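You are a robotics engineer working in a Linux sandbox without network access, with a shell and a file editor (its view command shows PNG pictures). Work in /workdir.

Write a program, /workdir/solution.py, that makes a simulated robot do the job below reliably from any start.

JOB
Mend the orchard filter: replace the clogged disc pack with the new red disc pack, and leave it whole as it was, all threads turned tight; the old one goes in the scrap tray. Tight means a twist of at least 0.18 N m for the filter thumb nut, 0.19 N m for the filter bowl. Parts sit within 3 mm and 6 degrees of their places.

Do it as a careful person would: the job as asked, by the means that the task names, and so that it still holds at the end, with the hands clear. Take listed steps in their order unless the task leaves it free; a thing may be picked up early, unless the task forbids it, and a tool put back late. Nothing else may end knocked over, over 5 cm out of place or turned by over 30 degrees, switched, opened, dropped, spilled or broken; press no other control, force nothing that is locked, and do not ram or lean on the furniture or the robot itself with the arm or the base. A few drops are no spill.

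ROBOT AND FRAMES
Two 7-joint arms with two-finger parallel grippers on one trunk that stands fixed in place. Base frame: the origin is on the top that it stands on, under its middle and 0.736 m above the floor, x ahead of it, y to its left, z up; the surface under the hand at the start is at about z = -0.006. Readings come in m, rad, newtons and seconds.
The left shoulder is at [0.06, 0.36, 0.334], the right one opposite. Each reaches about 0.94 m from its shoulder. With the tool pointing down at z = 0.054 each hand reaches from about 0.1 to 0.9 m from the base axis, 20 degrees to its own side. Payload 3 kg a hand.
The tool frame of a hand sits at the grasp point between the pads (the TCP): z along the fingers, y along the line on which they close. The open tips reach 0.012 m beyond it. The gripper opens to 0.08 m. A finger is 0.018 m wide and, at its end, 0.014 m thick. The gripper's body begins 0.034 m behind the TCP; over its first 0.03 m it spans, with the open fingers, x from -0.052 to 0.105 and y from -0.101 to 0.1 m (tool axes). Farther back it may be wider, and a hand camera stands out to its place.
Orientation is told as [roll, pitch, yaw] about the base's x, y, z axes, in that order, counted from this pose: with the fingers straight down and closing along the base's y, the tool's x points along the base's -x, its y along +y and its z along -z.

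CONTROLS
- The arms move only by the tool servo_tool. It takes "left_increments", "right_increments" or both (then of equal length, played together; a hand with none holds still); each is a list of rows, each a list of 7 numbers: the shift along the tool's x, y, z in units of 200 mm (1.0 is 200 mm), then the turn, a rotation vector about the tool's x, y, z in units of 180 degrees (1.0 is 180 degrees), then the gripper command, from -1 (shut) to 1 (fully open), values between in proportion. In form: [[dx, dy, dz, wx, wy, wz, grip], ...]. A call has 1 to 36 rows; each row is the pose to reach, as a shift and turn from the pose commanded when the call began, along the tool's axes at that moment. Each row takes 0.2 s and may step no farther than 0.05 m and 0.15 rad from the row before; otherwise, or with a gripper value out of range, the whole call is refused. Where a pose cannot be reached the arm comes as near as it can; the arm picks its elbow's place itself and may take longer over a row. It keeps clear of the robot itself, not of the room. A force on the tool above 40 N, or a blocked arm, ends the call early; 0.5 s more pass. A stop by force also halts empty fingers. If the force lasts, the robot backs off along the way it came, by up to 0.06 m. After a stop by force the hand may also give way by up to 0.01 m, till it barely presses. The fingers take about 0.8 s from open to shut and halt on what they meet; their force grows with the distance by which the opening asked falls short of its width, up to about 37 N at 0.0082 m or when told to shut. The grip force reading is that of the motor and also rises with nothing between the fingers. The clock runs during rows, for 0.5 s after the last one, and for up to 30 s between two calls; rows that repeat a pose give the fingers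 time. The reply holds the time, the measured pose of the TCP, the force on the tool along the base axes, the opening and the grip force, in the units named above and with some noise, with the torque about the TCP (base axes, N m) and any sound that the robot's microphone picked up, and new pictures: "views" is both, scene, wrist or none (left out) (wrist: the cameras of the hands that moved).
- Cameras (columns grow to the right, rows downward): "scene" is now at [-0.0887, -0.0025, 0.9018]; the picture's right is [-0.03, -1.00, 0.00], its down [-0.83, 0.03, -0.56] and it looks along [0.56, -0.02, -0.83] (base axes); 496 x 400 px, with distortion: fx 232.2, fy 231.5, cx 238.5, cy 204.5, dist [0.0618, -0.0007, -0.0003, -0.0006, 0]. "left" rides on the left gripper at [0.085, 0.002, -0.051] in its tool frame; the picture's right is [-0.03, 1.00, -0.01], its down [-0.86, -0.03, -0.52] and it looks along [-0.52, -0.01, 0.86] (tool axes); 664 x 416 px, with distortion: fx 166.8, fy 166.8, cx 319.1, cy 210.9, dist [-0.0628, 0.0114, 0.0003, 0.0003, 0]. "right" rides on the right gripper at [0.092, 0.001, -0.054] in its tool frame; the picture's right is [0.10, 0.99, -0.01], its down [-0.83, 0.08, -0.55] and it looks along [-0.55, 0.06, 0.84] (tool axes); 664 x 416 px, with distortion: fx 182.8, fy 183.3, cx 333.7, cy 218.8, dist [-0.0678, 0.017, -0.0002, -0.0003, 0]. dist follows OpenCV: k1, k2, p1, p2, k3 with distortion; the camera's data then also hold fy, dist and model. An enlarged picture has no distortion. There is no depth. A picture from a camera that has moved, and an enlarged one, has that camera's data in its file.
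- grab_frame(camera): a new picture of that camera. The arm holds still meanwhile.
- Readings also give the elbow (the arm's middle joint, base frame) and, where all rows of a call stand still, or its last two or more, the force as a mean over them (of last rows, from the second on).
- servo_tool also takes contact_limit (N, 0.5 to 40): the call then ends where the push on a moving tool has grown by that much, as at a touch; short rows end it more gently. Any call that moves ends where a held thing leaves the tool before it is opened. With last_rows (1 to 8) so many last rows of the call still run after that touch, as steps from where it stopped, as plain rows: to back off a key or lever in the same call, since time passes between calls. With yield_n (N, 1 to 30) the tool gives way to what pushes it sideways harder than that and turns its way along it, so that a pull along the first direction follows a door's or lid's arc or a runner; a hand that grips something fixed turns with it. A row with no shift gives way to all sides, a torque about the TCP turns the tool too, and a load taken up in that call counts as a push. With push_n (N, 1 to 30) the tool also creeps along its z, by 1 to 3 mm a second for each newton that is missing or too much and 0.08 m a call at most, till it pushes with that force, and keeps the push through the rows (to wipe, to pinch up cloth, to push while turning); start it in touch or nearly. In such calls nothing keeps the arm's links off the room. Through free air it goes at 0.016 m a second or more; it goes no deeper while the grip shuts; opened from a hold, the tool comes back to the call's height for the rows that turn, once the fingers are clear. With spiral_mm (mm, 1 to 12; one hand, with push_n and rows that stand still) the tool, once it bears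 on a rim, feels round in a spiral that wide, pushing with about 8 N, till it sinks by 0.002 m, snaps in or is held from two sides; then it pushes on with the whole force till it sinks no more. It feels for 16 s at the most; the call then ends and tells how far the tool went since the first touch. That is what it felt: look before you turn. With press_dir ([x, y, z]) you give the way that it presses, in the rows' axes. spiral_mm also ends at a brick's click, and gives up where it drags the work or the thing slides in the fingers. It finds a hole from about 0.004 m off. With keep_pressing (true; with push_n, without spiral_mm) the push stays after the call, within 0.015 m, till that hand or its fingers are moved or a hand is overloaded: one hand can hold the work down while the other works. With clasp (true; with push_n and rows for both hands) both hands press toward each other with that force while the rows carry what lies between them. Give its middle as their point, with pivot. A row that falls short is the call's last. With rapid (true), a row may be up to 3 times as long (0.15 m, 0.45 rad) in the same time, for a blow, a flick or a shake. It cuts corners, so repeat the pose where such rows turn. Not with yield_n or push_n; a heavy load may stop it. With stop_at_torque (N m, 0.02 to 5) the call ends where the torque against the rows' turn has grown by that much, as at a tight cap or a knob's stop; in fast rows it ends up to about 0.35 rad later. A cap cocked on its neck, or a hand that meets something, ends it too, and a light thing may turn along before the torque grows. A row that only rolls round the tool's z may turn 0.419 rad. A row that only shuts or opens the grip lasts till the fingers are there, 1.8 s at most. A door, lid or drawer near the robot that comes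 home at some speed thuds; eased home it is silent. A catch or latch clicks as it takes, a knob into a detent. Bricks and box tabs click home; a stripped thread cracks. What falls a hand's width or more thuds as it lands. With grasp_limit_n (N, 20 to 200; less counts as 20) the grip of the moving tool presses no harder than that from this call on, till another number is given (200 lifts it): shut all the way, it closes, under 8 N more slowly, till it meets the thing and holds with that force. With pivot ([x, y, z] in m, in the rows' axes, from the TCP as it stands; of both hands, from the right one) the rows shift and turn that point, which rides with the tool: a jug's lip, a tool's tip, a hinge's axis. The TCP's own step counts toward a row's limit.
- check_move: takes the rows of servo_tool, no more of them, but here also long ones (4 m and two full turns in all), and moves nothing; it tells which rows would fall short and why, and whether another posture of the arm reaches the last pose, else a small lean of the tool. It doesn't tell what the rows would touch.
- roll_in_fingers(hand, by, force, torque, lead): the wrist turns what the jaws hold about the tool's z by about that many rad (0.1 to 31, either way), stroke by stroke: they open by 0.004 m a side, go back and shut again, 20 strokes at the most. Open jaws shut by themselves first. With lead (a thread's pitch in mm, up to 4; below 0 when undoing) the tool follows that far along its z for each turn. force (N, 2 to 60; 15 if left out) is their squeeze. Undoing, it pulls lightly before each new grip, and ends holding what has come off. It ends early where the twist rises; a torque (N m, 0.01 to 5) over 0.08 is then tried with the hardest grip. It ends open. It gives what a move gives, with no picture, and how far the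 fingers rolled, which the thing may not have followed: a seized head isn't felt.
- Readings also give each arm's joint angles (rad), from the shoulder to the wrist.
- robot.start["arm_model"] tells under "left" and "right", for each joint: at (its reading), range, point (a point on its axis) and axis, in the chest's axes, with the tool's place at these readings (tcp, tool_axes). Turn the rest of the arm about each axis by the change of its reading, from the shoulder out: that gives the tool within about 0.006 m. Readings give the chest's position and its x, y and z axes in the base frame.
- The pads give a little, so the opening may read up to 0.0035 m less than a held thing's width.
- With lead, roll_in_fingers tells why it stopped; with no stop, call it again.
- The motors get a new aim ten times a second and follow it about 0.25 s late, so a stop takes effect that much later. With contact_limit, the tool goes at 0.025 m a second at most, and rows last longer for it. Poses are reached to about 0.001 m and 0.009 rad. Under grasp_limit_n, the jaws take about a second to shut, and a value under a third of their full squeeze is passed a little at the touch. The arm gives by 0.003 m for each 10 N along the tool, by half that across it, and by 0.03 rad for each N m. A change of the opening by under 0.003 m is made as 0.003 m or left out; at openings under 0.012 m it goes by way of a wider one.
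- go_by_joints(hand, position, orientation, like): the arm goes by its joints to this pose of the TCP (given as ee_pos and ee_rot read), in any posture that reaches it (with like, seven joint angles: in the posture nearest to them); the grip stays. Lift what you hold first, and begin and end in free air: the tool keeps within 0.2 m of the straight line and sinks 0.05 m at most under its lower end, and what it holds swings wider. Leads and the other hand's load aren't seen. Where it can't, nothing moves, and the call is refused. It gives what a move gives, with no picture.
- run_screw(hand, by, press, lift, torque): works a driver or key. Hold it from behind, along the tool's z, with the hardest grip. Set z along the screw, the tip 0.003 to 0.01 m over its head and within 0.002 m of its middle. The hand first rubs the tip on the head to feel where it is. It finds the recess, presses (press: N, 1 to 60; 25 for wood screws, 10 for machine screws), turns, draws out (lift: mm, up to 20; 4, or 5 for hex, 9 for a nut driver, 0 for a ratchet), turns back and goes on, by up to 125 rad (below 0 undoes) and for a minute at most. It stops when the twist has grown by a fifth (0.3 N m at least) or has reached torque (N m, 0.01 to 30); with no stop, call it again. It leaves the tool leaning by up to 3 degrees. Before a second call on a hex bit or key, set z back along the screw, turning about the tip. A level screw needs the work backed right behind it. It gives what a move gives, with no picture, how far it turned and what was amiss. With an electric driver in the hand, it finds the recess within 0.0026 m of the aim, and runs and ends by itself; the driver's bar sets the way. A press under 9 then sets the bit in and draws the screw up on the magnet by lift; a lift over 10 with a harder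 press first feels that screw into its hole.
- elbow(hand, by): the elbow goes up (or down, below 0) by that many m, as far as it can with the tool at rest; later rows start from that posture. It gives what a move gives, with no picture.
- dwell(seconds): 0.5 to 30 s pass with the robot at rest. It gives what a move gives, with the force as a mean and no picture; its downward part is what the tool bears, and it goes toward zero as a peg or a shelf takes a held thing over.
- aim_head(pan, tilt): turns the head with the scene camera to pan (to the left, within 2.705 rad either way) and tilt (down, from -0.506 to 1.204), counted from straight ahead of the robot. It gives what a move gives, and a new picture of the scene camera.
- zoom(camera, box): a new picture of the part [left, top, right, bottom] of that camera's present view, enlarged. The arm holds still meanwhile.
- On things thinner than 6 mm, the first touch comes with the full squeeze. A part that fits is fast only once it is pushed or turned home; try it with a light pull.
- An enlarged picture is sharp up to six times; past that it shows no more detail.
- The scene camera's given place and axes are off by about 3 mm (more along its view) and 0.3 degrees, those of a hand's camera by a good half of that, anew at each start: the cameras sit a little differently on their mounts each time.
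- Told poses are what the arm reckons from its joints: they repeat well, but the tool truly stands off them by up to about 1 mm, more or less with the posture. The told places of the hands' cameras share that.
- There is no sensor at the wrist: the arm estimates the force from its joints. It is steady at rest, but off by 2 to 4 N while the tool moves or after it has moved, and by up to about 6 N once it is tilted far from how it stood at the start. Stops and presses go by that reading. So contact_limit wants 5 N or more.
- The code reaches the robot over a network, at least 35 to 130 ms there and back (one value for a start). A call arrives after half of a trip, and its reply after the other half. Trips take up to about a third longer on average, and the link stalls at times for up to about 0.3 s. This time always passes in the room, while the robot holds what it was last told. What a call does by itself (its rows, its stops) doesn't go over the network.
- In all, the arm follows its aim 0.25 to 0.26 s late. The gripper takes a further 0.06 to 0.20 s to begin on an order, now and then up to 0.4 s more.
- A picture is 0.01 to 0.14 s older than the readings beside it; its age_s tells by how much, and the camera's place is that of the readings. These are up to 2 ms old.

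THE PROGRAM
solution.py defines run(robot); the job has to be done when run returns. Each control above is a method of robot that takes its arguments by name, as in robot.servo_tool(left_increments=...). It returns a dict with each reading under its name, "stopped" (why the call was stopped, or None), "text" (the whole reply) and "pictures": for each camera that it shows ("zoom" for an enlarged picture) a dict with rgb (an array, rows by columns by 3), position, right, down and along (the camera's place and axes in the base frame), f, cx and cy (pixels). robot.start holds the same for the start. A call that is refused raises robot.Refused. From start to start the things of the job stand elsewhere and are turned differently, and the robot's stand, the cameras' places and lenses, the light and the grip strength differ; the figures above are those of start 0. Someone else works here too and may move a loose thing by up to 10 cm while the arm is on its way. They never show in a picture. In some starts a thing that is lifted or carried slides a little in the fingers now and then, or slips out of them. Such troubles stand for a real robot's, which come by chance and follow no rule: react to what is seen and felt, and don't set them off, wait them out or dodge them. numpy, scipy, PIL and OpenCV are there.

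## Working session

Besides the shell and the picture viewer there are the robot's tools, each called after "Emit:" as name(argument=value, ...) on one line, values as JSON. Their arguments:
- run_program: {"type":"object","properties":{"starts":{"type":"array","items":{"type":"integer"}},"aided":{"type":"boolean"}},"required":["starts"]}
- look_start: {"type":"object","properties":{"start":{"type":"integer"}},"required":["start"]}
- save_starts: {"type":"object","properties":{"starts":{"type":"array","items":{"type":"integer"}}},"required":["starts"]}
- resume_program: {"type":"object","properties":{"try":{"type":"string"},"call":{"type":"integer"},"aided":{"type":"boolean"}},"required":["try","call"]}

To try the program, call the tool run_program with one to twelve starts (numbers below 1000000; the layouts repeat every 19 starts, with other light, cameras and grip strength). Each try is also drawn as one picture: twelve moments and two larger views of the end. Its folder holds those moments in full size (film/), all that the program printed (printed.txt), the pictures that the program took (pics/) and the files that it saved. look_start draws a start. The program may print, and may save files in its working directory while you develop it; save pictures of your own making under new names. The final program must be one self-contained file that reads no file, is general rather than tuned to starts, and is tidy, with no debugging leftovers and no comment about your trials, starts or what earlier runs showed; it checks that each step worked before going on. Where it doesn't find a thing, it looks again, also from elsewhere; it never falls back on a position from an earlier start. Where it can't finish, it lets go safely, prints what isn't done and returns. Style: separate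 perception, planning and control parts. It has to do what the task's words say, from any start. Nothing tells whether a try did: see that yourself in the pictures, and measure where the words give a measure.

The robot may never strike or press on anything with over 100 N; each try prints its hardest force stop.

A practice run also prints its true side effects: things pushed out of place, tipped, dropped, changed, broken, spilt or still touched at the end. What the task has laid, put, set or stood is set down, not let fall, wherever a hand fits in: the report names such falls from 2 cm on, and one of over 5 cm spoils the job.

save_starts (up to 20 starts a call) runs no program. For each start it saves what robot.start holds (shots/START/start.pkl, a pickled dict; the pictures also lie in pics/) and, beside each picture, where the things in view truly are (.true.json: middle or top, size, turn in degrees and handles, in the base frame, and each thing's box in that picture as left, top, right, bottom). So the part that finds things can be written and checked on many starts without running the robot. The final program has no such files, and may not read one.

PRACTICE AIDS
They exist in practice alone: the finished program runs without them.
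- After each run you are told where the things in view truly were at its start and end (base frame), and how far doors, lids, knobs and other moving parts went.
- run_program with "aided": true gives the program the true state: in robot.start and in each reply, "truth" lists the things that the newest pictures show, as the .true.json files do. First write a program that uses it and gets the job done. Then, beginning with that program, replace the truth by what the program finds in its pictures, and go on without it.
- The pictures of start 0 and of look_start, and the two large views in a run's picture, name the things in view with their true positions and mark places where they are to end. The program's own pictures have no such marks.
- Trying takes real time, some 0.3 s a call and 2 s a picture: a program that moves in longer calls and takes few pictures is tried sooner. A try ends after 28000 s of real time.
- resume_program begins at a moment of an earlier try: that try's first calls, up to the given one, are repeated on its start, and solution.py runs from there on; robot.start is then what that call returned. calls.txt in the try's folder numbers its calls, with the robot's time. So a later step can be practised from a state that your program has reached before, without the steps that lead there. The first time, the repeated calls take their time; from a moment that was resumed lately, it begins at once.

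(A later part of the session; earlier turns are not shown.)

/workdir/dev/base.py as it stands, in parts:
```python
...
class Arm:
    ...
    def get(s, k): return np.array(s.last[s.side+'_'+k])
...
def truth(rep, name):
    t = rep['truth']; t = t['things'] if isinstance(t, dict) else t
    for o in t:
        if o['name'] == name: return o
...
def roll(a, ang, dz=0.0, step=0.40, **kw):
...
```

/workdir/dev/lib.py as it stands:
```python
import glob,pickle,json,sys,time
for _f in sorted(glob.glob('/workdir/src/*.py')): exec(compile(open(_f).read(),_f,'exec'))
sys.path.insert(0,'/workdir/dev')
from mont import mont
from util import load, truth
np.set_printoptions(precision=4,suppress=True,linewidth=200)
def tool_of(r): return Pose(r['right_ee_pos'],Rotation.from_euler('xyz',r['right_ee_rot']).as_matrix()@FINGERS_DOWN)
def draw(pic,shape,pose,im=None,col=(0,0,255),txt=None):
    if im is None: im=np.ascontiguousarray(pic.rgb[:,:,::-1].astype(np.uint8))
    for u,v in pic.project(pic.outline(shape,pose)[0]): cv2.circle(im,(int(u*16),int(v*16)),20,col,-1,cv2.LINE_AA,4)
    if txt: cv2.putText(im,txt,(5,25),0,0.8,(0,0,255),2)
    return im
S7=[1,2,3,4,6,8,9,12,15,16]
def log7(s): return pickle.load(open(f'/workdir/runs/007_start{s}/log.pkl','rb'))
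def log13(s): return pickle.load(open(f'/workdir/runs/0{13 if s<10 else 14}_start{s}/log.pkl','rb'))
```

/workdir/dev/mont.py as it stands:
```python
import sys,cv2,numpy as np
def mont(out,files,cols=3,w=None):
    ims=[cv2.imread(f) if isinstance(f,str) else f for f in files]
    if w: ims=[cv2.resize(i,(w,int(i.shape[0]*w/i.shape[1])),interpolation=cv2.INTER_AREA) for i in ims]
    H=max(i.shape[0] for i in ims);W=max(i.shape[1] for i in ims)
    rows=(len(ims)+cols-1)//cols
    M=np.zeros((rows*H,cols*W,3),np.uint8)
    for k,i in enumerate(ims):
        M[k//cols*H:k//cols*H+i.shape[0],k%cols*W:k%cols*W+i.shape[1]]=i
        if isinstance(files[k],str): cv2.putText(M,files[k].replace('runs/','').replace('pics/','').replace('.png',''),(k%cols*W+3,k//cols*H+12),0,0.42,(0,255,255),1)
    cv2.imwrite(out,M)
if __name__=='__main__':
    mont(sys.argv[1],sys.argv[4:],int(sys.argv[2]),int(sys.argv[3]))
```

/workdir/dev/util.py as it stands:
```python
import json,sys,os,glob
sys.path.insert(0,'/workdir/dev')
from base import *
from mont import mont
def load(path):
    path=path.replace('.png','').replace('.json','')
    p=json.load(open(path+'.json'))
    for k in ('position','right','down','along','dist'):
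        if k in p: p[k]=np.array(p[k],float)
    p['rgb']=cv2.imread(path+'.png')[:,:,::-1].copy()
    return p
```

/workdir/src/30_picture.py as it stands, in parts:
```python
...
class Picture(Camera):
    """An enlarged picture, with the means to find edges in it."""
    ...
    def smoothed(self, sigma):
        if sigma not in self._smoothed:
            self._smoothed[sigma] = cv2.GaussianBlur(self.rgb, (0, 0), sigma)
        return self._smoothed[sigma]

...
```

View /workdir/my/a.png

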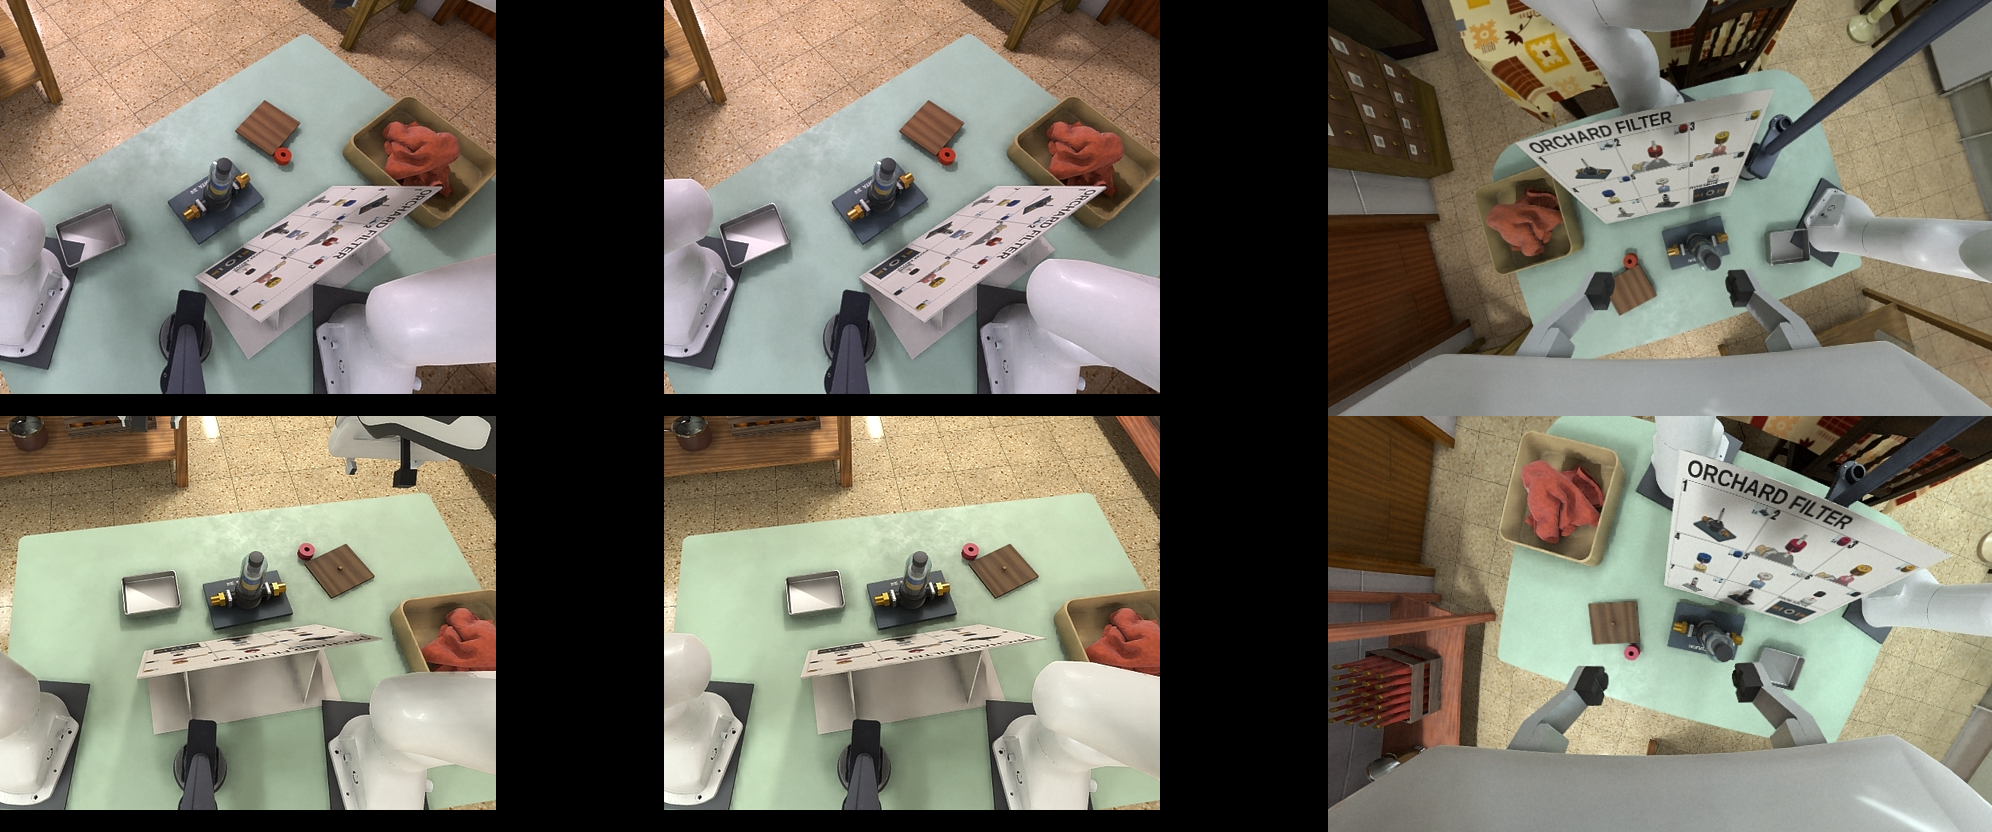

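```bash
cd /workdir/dev && cat > t2.py <<'E'
from lib import *
def table_mask(p):
    tone=np.log(p.smoothed(1.0)+5)
    hue=tone-tone.mean(2,keepdims=True)
    slope=np.linalg.norm(np.stack(np.gradient(tone,axis=(0,1))),axis=(0,3))
    calm=cv2.blur(slope,(9,9))<0.02
    labels,n=ndimage.label(calm)
    big=labels==np.argmax(np.bincount(labels[calm]))
    ref=np.median(hue[big],0); lum=np.median(tone[big].mean(1))
    d=np.linalg.norm(hue-ref,axis=2)
    return d,slope,tone.mean(2)-lum,big,np.median(p.rgb[big],0)
ims=[]
for s in (0,2,3,4,6,8,12,13):
    p=Picture(log13(s)['survey']['pictures']['zoom'])
    d,sl,l,big,ref=table_mask(p); print(s,ref,big.mean())
    im=p.rgb[:,:,::-1].astype(np.uint8)
    ims+=[im,cv2.applyColorMap(np.clip(d/0.2*255,0,255).astype(np.uint8),cv2.COLORMAP_JET)]
mont('/workdir/my/a.png',ims,4)
E
python3 t2.py
```

```text
0 [130. 137. 121.] 0.12376678401833961
2 [158. 165. 154.] 0.10521225642705093
3 [165. 179. 173.] 0.17913869330276733
4 [138. 146. 114.] 0.2086847060749959
6 [195. 214. 181.] 0.2185146143769445
8 [131. 168. 161.] 0.27767316194530867
12 [121. 133. 115.] 0.1563369903389553
13 [118. 134. 114.] 0.18386687407892582
```

View /workdir/my/a.png

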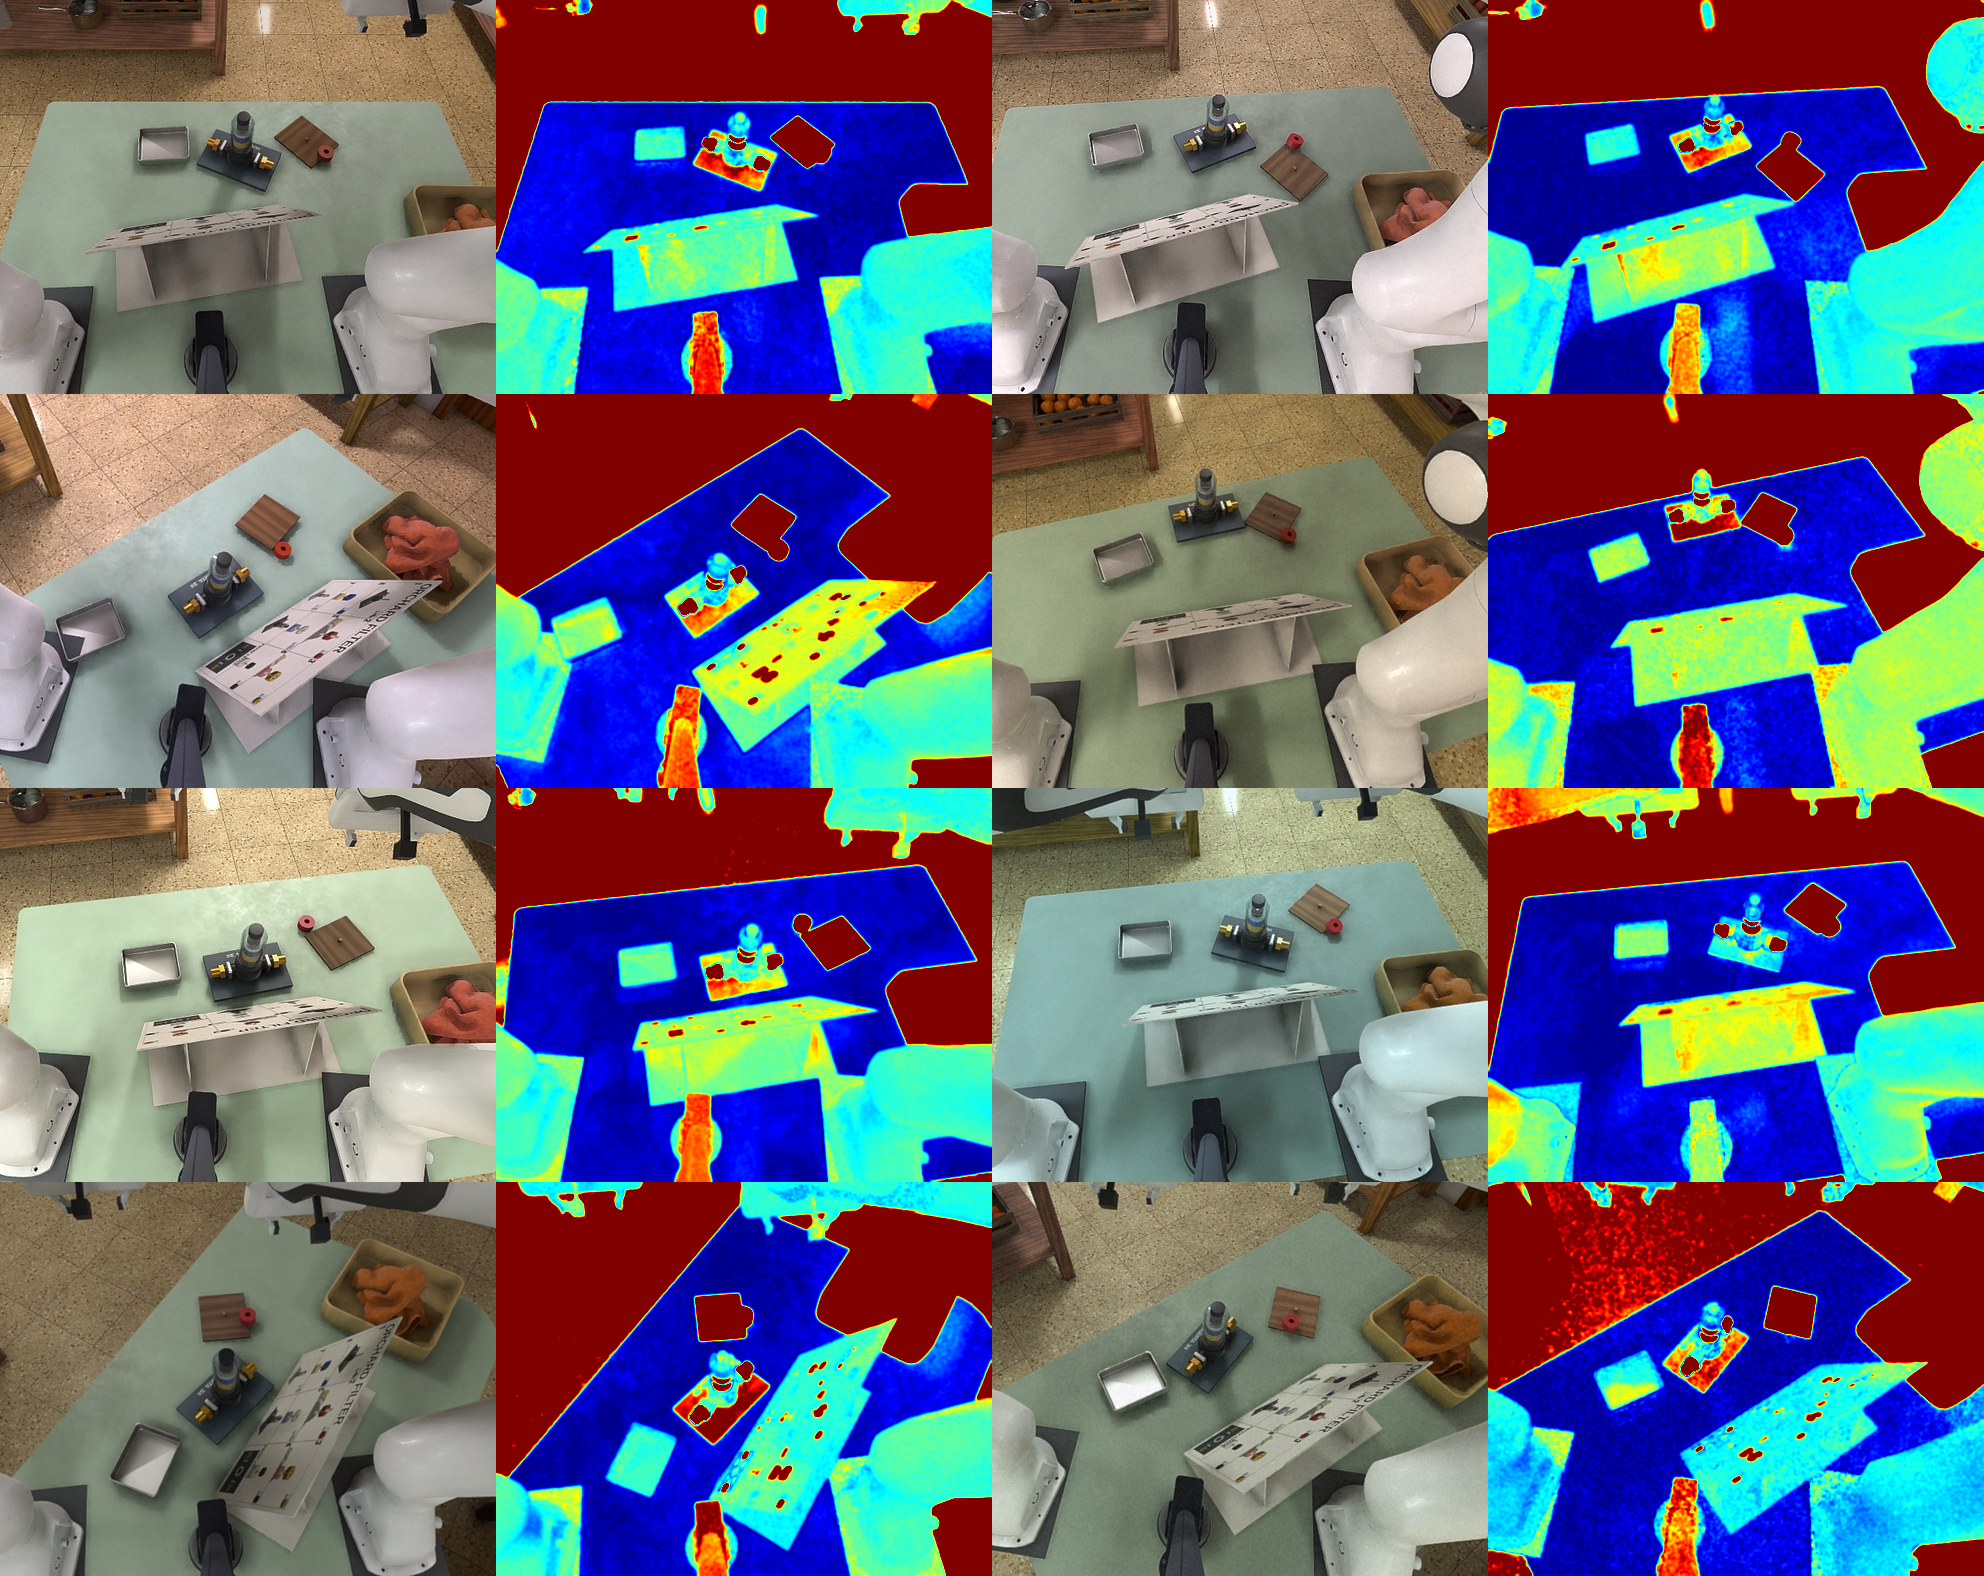

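```bash
cd /workdir && python3 dev/mont.py my/a.png 3 600 runs/011_start0/pics/{296,302,304}_zoom.png $(ls runs/008_start0/pics/1[23]*_zoom.png | head -6); ls runs/008_start0/pics/*.png | wc -l; head -c 600 runs/011_start0/pics/302_zoom.json
```

```text
14
{"position": [0.5232, -0.0157, 0.3682], "right": [0.9446, -0.328, 0.009], "down": [-0.2798, -0.7911, 0.544], "along": [-0.1713, -0.5163, -0.8391], "f": 272.9, "cx": 337.8, "cy": 164.2, "age_s": 0.024}
```

View /workdir/my/a.png

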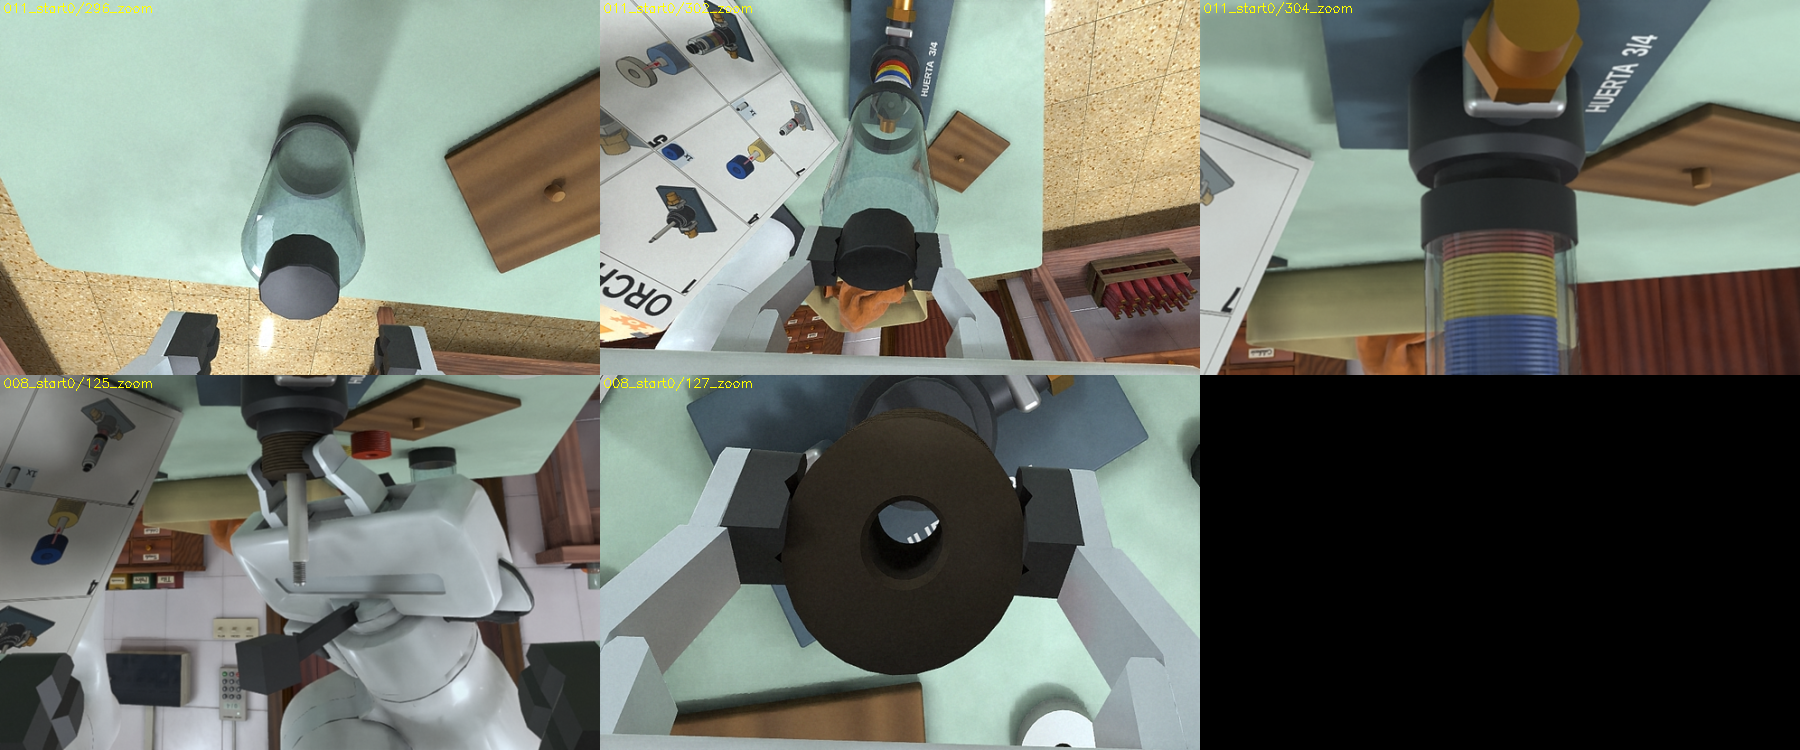

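```bash
cd /workdir && cat > src/10_head.py <<'E'
"""Mends the orchard filter: swaps the clogged disc pack for the red one and screws it shut again.

After some geometry and the makes of the things come perception, planning and control.
Lengths are in metres and angles in radians; places are in the base frame unless said otherwise.
"""
import itertools
import math
from dataclasses import dataclass

import cv2
import numpy as np
from scipy import ndimage
from scipy.spatial.transform import Rotation

# ==================================================================================================
# Geometry
# ==================================================================================================

X, Y, UP = np.eye(3)
DEGREE = math.pi / 180


def unit(vector):
    return vector / np.maximum(np.linalg.norm(vector, axis=-1, keepdims=True), 1e-12)


def turn(rotation_vector):
    return Rotation.from_rotvec(rotation_vector).as_matrix()


def heading(angle):
    return np.array([math.cos(angle), math.sin(angle), 0.0])


def bearing(vector):
    return math.atan2(vector[1], vector[0])


def apart(a, b):
    """The level distance between places."""
    return np.linalg.norm((a - b)[..., :2], axis=-1)


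def lattice(reach, step):
    """Shifts on a grid that fills the box of the given half sizes."""
    counts = np.round(np.asarray(reach) / step).astype(int)
    return np.array(list(itertools.product(*(range(-n, n + 1) for n in counts)))) * step


def around(centre, radius):
    return centre + radius * unit(lattice((1, 1, 1), 1))


def polygon(radius, sides):
    return radius * np.array([heading(2 * math.pi * k / sides) for k in range(sides)])


def rectangle(length, width):
    return np.array([[-1, -1, 0], [1, -1, 0], [1, 1, 0], [-1, 1, 0]]) * [length / 2, width / 2, 0]


def block(outline, low, high):
    """The lower and upper corners of an upright block."""
    return np.array([outline + low * UP, outline + high * UP])


def box_skin(xs, ys, zs, spacing):
    """Points all over the faces of a box, given by its extent along each axis."""
    ticks = [np.linspace(a, b, math.ceil((b - a) / spacing) + 1) for a, b in (xs, ys, zs)]
    return np.array([point for point in itertools.product(*ticks)
                     if any(value in ends for value, ends in zip(point, (xs, ys, zs)))])


class Pose:
    """A rigid placement: position p and rotation R."""

    def __init__(self, p=(0.0, 0.0, 0.0), R=np.eye(3)):
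        self.p = np.array(p, float)
        self.R = np.array(R, float)

    def __matmul__(self, other):
        if isinstance(other, Pose):
            return Pose(self.p + self.R @ other.p, self.R @ other.R)
        return np.asarray(other) @ self.R.T + self.p

    def inverse(self):
        return Pose(-self.R.T @ self.p, self.R.T)

    def shifted(self, shift):
        return Pose(self.p + shift, self.R)

    def at_height(self, z):
        return Pose([self.p[0], self.p[1], z], self.R)

    def step_to(self, other):
        """The shift and the rotation vector, in this pose's axes, that lead to the other."""
        step = self.inverse() @ other
        return step.p, Rotation.from_matrix(step.R).as_rotvec()

    @property
    def axis(self):
        return self.R[:, 2]

    @property
    def lean(self):
        """The angle between the z axis and the vertical, whichever end is up."""
        return math.acos(min(1.0, abs(self.R[2, 2])))


class Edges:
    """Samples along a solid's edges: point, direction, and the normals of the faces that meet.

    With a window (height and radius) they show only through that round opening on the z axis.
    """

    def __init__(self, lines, spacing, window=None):
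        samples = []
        for start, end, first, second in lines:
            count = max(1, round(np.linalg.norm(end - start) / spacing))
            samples += [(start + (end - start) * (k + 0.5) / count, unit(end - start), first, second)
                        for k in range(count)]
        self.samples = np.array(samples)
        self.window = window

    def seen_from(self, eye):
        """The samples at which one face is turned to the eye and the other away."""
        points = self.samples[:, 0]
        sight = eye - points
        first, second = (np.sum(sight * self.samples[:, k], axis=1) > 0 for k in (2, 3))
        shown = first != second
        if self.window:
            height, radius = self.window
            shown &= apart(points + sight * (height - points[:, 2:]) / sight[:, 2:], 0) < radius
        return self.samples[shown]


def solid(layers, spacing=0.002):
    """The edges of the solid that spans a rising series of level, counterclockwise polygons."""
    layers = np.asarray(layers)
    ahead = np.roll(layers, -1, axis=1)
    walls = unit(np.cross((ahead - layers)[:-1], np.diff(layers, axis=0)))
    lid = np.broadcast_to(UP, walls[:1].shape)
    faces = np.concatenate([-lid, walls, lid])
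    rims = (layers, ahead, faces[:-1], faces[1:])
    ribs = (layers[:-1], layers[1:], walls, np.roll(walls, 1, axis=1))
    return Edges([line for group in (rims, ribs)
                  for line in zip(*(array.reshape(-1, 3) for array in group))], spacing)


def rim(corners, face, spacing=0.002, window=None):
    """A closed line on a face, which shows whenever that face is turned to the eye."""
    return Edges([(a, b, face, 0 * UP) for a, b in zip(corners, np.roll(corners, -1, axis=0))],
                 spacing, window)


E
cat > src/20_things.py <<'E'
# ==================================================================================================
# The things
#
# A shape is a list of Edges, by which a thing is found; a bulk is a list of blocks, which the hand
# keeps clear of; a colour gives the ranges of the three measures of Picture.colours.
# ==================================================================================================

ANY = (-9, 9)


@dataclass(frozen=True, eq=False)
class Thing:
    name: str
    shape: list
    bulk: list
    colour: tuple


@dataclass(frozen=True, eq=False)
class Part(Thing):
    """A part of the filter. Its origin is the middle of the body that the fingers take."""
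    width: float            # of that body
    sides: int              # of that body
    foot: float             # from the origin down to where it stands
    grip: float             # from the origin up to the TCP that holds it
    pitch: float = 0.0      # of its thread
    top: float = 0.0        # from the origin up to its upper face


def ring(name, colour, width, height, bore, sides, grip, pitch=0.0):
    half, outer, inner = height / 2, polygon(width / 2, sides), polygon(bore / 2, sides)
    body = block(outer, -half, half)
    shape = [solid(body), rim(outer + half * UP, UP, 0.004), rim(inner + half * UP, UP),
             rim(inner - half * UP, UP, window=(half, 0.45 * bore))]
    return Part(name, shape, [body], colour, width, sides, half, grip, pitch, half)


def disc_pack(name, colour):
    return ring(name + " disc pack", colour, 0.042, 0.022, 0.0135, 32, grip=0.008)


BLACK = ((-0.3, 0.2), (-0.2, 0.35), (-9, 0.0))
RED = disc_pack("red", ((0.55, 9), (-0.45, 0.4), ANY))
YELLOW = disc_pack("yellow", ((-0.1, 0.3), (-9, -0.55), (-0.4, 9)))
BLUE = disc_pack("blue", ((-9, -0.2), (0.4, 9), ANY))
CLOGGED = disc_pack("clogged", ((0.05, 0.4), (-0.5, -0.1), (-9, 0.0)))
COLLAR = ring("collar", ((-0.1, 0.15), (-0.15, 0.1), (0.15, 9)), 0.042, 0.010, 0.012, 32, grip=0.009)
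NUT = ring("thumb nut", BLACK, 0.030, 0.016, 0.0085, 10, grip=0.007, pitch=0.0015)

KNOB = solid([polygon(radius, 12) + z * UP for radius, z in
              ((0.0156, -0.009), (0.016, -0.0086), (0.016, 0.0086), (0.0156, 0.009))])
BOWL = Part("bowl", [KNOB, solid(block(polygon(0.0293, 24), -0.130, -0.112), 0.004)],
            [block(polygon(0.030, 12), -0.130, -0.009), block(polygon(0.016, 12), -0.009, 0.009)],
            BLACK, width=0.032, sides=12, foot=0.130, grip=0.006, pitch=0.003, top=0.009)

# Heights over the foot of the filter head.
BOWL_SEAT, STACK_SEAT, SPINDLE_STEP, SPINDLE_TIP = 0.056, 0.068, 0.143, 0.1565
THREAD_LENGTH = 0.0096

PLATE = block(rectangle(0.2, 0.13), 0, 0.012)
HEAD = Thing("filter", [solid(PLATE, 0.008)],
             [PLATE, block(rectangle(0.2, 0.04), 0, BOWL_SEAT), block(polygon(0.036, 12), 0, STACK_SEAT)],
             ((-0.6, 0.05), (0.0, 0.5), (-9, -0.4)))
TRAY_SIZE, TRAY_FLOOR, TRAY_RIM = np.array([0.14, 0.11]), 0.004, 0.03
TRAY_BODY = block(rectangle(*TRAY_SIZE), 0, TRAY_RIM)
TRAY = Thing("scrap tray", [solid(TRAY_BODY, 0.012), rim(TRAY_BODY[1], UP, 0.012)], [TRAY_BODY],
             ((-0.15, 0.2), (-0.2, 0.15), (-0.5, 9)))
BOARD_BODY = block(rectangle(0.14, 0.12), 0, 0.008)
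BOARD = Thing("spares board", [solid(BOARD_BODY, 0.008)],
              [BOARD_BODY, block(polygon(0.008, 8), 0, 0.018)], ((0.12, 0.6), (-0.6, -0.1), (-9, 0.2)))


def spindle_above(height):
    """The shape of as much of the spindle as stands out of a stack that high; the tip is its origin."""
    layers = [(0.005, height + 0.002), (0.005, SPINDLE_STEP)] if height < SPINDLE_STEP - 0.004 else []
    thread = [(0.004, SPINDLE_STEP + 0.003), (0.004, SPINDLE_TIP - 0.001), (0.0032, SPINDLE_TIP)]
    return [solid([polygon(radius, 16) + (z - SPINDLE_TIP) * UP for radius, z in profile], 0.0015)
            for profile in (layers, thread) if profile] + [rim(polygon(0.0032, 16), UP)]


# The clearest edges of the open finger pads, in the tool's frame.
PADS = [Edges([(np.multiply(a, [1, side, 1]), np.multiply(b, [1, side, 1]), X, 0 * X)
               for side in (-1, 1)
               for a, b in (((0.009, 0.04925, -0.004), (0.009, 0.04925, 0.008)),
                            ((0.009, 0.040, 0.00956), (0.009, 0.048, 0.00956)),
                            ((-0.009, 0.0407, -0.0052), (-0.009, 0.0467, -0.0052)),
                            ((-0.009, 0.0401, -0.005), (-0.009, 0.0401, -0.001)))], 0.001)]


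E
cat > src/30_picture.py <<'E'
# ==================================================================================================
# Perception
# ==================================================================================================


class Camera:
    """A camera's place and lens."""

    def __init__(self, data):
        axes = np.column_stack([data["right"], data["down"], data["along"]])
        self.pose = Pose(data["position"], Rotation.from_matrix(axes).as_matrix())
        self.focal = np.array([data["f"], data.get("fy", data["f"])])
        self.centre = np.array([data["cx"], data["cy"]])
        self.radial = data["dist"][:2] if "dist" in data else (0.0, 0.0)
        self.size = np.array(data["rgb"].shape[1::-1])

    def project(self, points):
        local = (np.asarray(points) - self.pose.p) @ self.pose.R
        flat = local[..., :2] / np.maximum(local[..., 2:], 1e-3)
        if any(self.radial):
            r2 = np.sum(flat ** 2, axis=-1, keepdims=True)
            flat = flat * (1 + r2 * (self.radial[0] + r2 * self.radial[1]))
        return self.centre + self.focal * flat

    def contains(self, pixels):
        return np.all((pixels >= 1) & (pixels <= self.size - 2), axis=-1)

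    def pixels_per_metre(self, point):
        return self.focal[0] / max((point - self.pose.p) @ self.pose.axis, 0.02)

    def box_round(self, points):
        """The box to enlarge so that the points fill the picture, at most six times."""
        pixels = self.project(points)
        low, high = pixels.min(axis=0), pixels.max(axis=0)
        half = self.size / 2 * np.clip(np.max((high - low) / self.size), 1 / 6, 1)
        middle = np.clip((low + high) / 2, half, self.size - half)
        return [int(round(v)) for v in (*(middle - half), *(middle + half))]


def sample(image, pixels):
    """The image's values at a two-dimensional array of pixel places."""
    return cv2.remap(image, pixels.astype(np.float32), None, cv2.INTER_LINEAR,
                     borderMode=cv2.BORDER_REPLICATE)


class Picture(Camera):
    """An enlarged picture, with the means to find edges and colours in it."""

    def __init__(self, data):
        super().__init__(data)
        self.rgb = data["rgb"].astype(np.float32)
        self.smooth = cv2.GaussianBlur(self.rgb, (0, 0), 1.0)
        self._directions = {}

    def colours(self, points):
        """At each point the logarithms of red and of blue over green, and of the brightness."""
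        red, green, blue = np.moveaxis(sample(self.smooth, self.project(points)), -1, 0) + 5
        usual = np.median(self.smooth.mean(axis=2)) + 5
        return np.log(np.stack([red / green, blue / green, (red + green + blue) / 3 / usual], axis=-1))

    def likeness(self, thing, points):
        """For each row of points, how much they have the thing's colour, from 0 to 1."""
        colours = self.colours(points)
        excess = (colours - np.clip(colours, *np.transpose(thing.colour))) / (0.1, 0.1, 0.2)
        alike = 1 / (1 + np.sum(excess ** 2, axis=-1))
        return np.mean(alike * self.contains(self.project(points)), axis=-1)

    def directions(self, sigma):
        """Per pixel the doubled angle of the edge there, as a vector that fades for weak edges."""
        if sigma not in self._directions:
            gy, gx = np.gradient(cv2.GaussianBlur(np.log(self.rgb + 25), (0, 0), sigma), axis=(0, 1))
            xx, yy, xy = (np.sum(a * b, axis=2) for a, b in ((gx, gx), (gy, gy), (gx, gy)))
            total = xx + yy + (0.05 / math.hypot(sigma, 1)) ** 2
            self._directions[sigma] = np.dstack([(xx - yy) / total, 2 * xy / total])
        return self._directions[sigma]

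    def outline(self, shape, pose):
        """The shape's outline: its points in the base frame and their normals in the picture."""
        eye = pose.inverse() @ self.pose.p
        samples = np.concatenate([edges.seen_from(eye) for edges in shape])
        points, ahead = pose @ samples[:, 0], pose @ (samples[:, 0] + 1e-4 * samples[:, 1])
        along = unit(self.project(ahead) - self.project(points))
        return points, np.column_stack([-along[:, 1], along[:, 0]])

    def agreement(self, shape, pose, shifts, step):
        """For each shift of the pose, how well the outline follows edges, from -1 to 1."""
        points, normals = self.outline(shape, pose)
        blur = max(1.0, 0.4 * step * self.pixels_per_metre(pose.p + shifts.mean(axis=0)))
        doubled = np.column_stack([normals[:, 0] ** 2 - normals[:, 1] ** 2, 2 * normals.prod(axis=1)])
        pixels = self.project(points + shifts[:, None])
        match = np.sum(sample(self.directions(round(blur)), pixels) * doubled, axis=2)
        return np.mean(match * self.contains(pixels), axis=1)

    def nearest_edges(self, pixels, normals, reach):
        """Along each normal: the distance to the clearest edge nearby, and its weight (0 to 1)."""
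        steps, spacing = np.linspace(-reach - 1, reach + 1, 2 * round(2 * reach) + 5, retstep=True)
        line = pixels[:, None] + steps[:, None] * normals[:, None]
        aside = np.column_stack([normals[:, 1], -normals[:, 0]])[:, None]
        profile = np.mean([sample(self.smooth, line + k * aside) for k in (-2, 0, 2)], axis=0)
        slope = np.linalg.norm(np.gradient(profile, spacing, axis=1), axis=2)
        level = ndimage.maximum_filter1d(profile.mean(axis=2), 13, axis=1) + 25
        peak = slope >= ndimage.maximum_filter1d(slope, 3, axis=1)
        clarity = peak * slope / (slope + 0.05 * level)
        best = 1 + np.argmax((clarity * np.exp(-0.5 * (steps / reach) ** 2))[:, 1:-1], axis=1)
        rows = np.arange(len(pixels))
        before, at, after = (slope[rows, best + k] for k in (-1, 0, 1))
        fine = np.clip(0.5 * (before - after) / np.minimum(before - 2 * at + after, -1e-6), -1, 1)
        weight = np.clip((clarity[rows, best] - 0.15) / 0.35, 0, 1) * self.contains(pixels)
        return steps[best] + fine * spacing, weight


@dataclass
class Fit:
    pose: Pose
    support: float      # the share of the outline that lies on edges


def refine(picture, shape, pose, slack, reach):
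    """Pulls the shape's outline onto the edges within reach of it.

    slack tells how far the pose may plausibly be off: three shifts and three turns in its own axes.
    """
    start, support = pose, 0.0
    stiffness = np.diag(1 / np.maximum(slack, 1e-6) ** 2)
    for shrink in (1, 1, 0.7, 0.7, 0.5, 0.35, 0.25, 0.2, 0.15, 0.15):
        points, normals = picture.outline(shape, pose)
        pixels, scale = picture.project(points), picture.pixels_per_metre(pose.p)
        span = max(2.0, max(0.0003, shrink * reach) * scale)
        gap, weight = picture.nearest_edges(pixels, normals, span)
        support = np.mean(weight * np.exp(-0.5 * (gap / max(0.8, 0.00025 * scale)) ** 2))
        motions = [*pose.R.T, *(np.cross(axis, points - pose.p) for axis in pose.R.T)]
        slopes = np.column_stack([np.sum((picture.project(points + 1e-5 * motion) - pixels) * normals,
                                         axis=1) / 1e-5 for motion in motions])
        weight = weight / (1 + (2 * gap / span) ** 2) ** 2 / (0.5 * span) ** 2
        change = np.linalg.solve(stiffness + slopes.T @ (slopes * weight[:, None]),
                                 slopes.T @ (weight * gap) + stiffness @ np.hstack(pose.step_to(start)))
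        pose = pose @ Pose(change[:3], turn(change[3:]))
    return Fit(pose, float(support))


def search(picture, shape, poses, shifts, step, slack, keep=4):
    """The best fit of the shape among the given poses, each tried at all shifts."""
    ranked = []
    for pose in poses:
        scores = picture.agreement(shape, pose, shifts, step)
        for _ in range(math.ceil(keep / len(poses))):
            best = np.argmax(scores)
            ranked.append((scores[best], pose.shifted(shifts[best])))
            scores[np.linalg.norm(shifts - shifts[best], axis=1) < 2.5 * step] = -np.inf
    ranked.sort(key=lambda entry: -entry[0])
    fits = [refine(picture, shape, pose, slack, 1.5 * step) for _, pose in ranked[:keep]]
    return max(fits, key=lambda fit: fit.support)


E
cat > src/35_find.py <<'E'
CELL = 0.005
GRID = np.dstack(np.meshgrid(np.arange(0, 0.95, CELL), np.arange(-0.7, 0.5, CELL), 0, indexing="ij"))


def cells_of(points):
    """The rows and columns of the grid under the points."""
    cells = np.rint((points[..., :2] - GRID[0, 0, :2]) / CELL).astype(int)
    return tuple(np.moveaxis(np.clip(cells, 0, np.array(GRID.shape[:2]) - 1), -1, 0))


def filled(size, corners):
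    """A mask of the convex hull of the corners, which are given as column and row."""
    hull = cv2.convexHull(np.rint(corners).astype(np.int32).reshape(-1, 2))
    return cv2.fillConvexPoly(np.zeros(size, np.uint8), hull, 1) > 0


class Overview:
    """What one picture of the whole table tells."""

    def __init__(self, picture, table):
        self.picture = picture
        self.ground = GRID + table * UP
        self.bare_pixels = self._bare_pixels()
        self.bare = self._on_grid(self.bare_pixels)
        self.on_table = filled(self.bare.shape, np.argwhere(self.bare)[:, ::-1])

    def _bare_pixels(self):
        """The wide, even patches that have the hue which prevails in front of the robot."""
        tone = np.log(self.picture.smooth + 5)
        hue = tone - tone.mean(axis=2, keepdims=True)
        slope = np.linalg.norm(np.gradient(tone, axis=(0, 1)), axis=(0, 3))
        front = self.picture.project(rectangle(0.3, 0.8) + 0.45 * X)
        even = slope < 0.04
        off = np.linalg.norm(hue - np.median(hue[filled(even.shape, front) & even], axis=0), axis=2)
        labels, count = ndimage.label(ndimage.binary_opening(even & (off < 0.05)))
        patches = np.arange(1, count + 1)
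        good = ((ndimage.sum(even, labels, patches) > 150)
                & (np.array(ndimage.median(off, labels, patches)) < 0.033))
        return ndimage.binary_dilation(np.isin(labels, patches[good]))

    def _on_grid(self, mask, height=0.0):
        pixels = self.picture.project(self.ground + height * UP)
        return (sample(mask.astype(np.float32), pixels) > 0.5) & self.picture.contains(pixels)

    def find_flat(self, thing):
        """The pose of a wide, four-cornered thing that stands on the table, or None."""
        top = thing.bulk[0][1]
        depth = ndimage.distance_transform_edt(self.on_table & ~self.bare) * CELL
        places = self.ground[depth > 0.7 * np.abs(top[0, :2]).min()]
        spread = np.vstack([top, (top + np.roll(top, 1, axis=0)) / 2])
        places = places[self.picture.likeness(thing, places[:, None] + polygon(0.045, 16) + top[0, 2] * UP) > 0.4]
        if not len(places):
            return None
        poses = [Pose(R=turn(angle * UP)) for angle in np.arange(0, 180, 6) * DEGREE]
        fit = search(self.picture, thing.shape, poses, places, CELL, (0.01, 0.01, 0, 0, 0, 0.1))
        return fit


E
cd dev && cat > t2.py <<'E'
from lib import *
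ims=[]
for s in range(19):
    L=log13(s); p=Picture(L['survey']['pictures']['zoom'])
    t=time.time()
    o=Overview(p,-0.005)
    im=np.ascontiguousarray(p.rgb[:,:,::-1].astype(np.uint8)); im[o.bare_pixels]//=np.array([1,2,2],np.uint8)
    row=[]
    for th,n in ((HEAD,'filter head'),(TRAY,'filter scrap'),(BOARD,'filter spares board')):
        f=o.find_flat(th); T=truth(L['survey'],n) or truth(L['start'],n) or truth(L['high'],n)
        draw(p,th.shape,f.pose,im)
        row+=[*((f.pose.p-T.get('centre',T.get('top')))[:2]*1000),(np.degrees(bearing(f.pose.R[:,0]))-T['yaw']+90)%180-90,f.support*100]
    print(s,np.round(row).astype(int),round(time.time()-t,1))
    ims.append(im)
mont('/workdir/my/a.png',ims,5,400)
E
python3 t2.py
```

```text
0 [-2  0  0 94 -7 -1 -1 76 -2  1  1 88] 1.8
1 [10  4 -1 82  8  3  1 82 11  3  0 96] 1.7
2 [ 4  4  0 89  2  3 -1 77  2  5  0 89] 1.8
3 [-1  6  0 85 -3  5  1 69  3  8  0 73] 1.4
4 [   2    8    0   92  112 -429  -56   70   -1    8    1   92] 2.0
5 [12  1  0 83  7  0  0 80 12 -2  0 92] 1.6
6 [ 5 -3  0 83  1  0  1 70  6 -4  0 84] 2.1
7 [ -9  -7  -1  93 -12 -12   0  62 -12  -5   0  96] 2.0
8 [  -9   -1    0   93   43 -486   40   69  -12    0    0   88] 1.7
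9 [ 3  4  0 87  3  2  0 75  4  2  0 89] 1.5
10 [ 5 -2  1 92  3 -4  0 75  4 -3  0 89] 1.4
11 [ 1 -6  1 89 -4 -9  0 61  1 -5  1 92] 1.1
12 [   1   -5    0   79  365 -220  -63   68    3   -4    0   83] 1.9
13 [ 9  2  2 75  8  6  0 76 10 -2  1 89] 1.3
14 [-1  9 -2 69  2 -2 -2 63  1  0  0 82] 1.7
15 [  0  -1   0  89 201 -53 -56  64  -1   0   0  97] 1.8
16 [ 4  2  0 90  3 -2  0 59  5  2  1 91] 1.5
17 [-5 -1  0 87 -8 -5 -1 66 -7 -1 -1 89] 1.9
18 [ 0  6  1 92 -5  6  0 70 -1  6  0 89] 1.7
```

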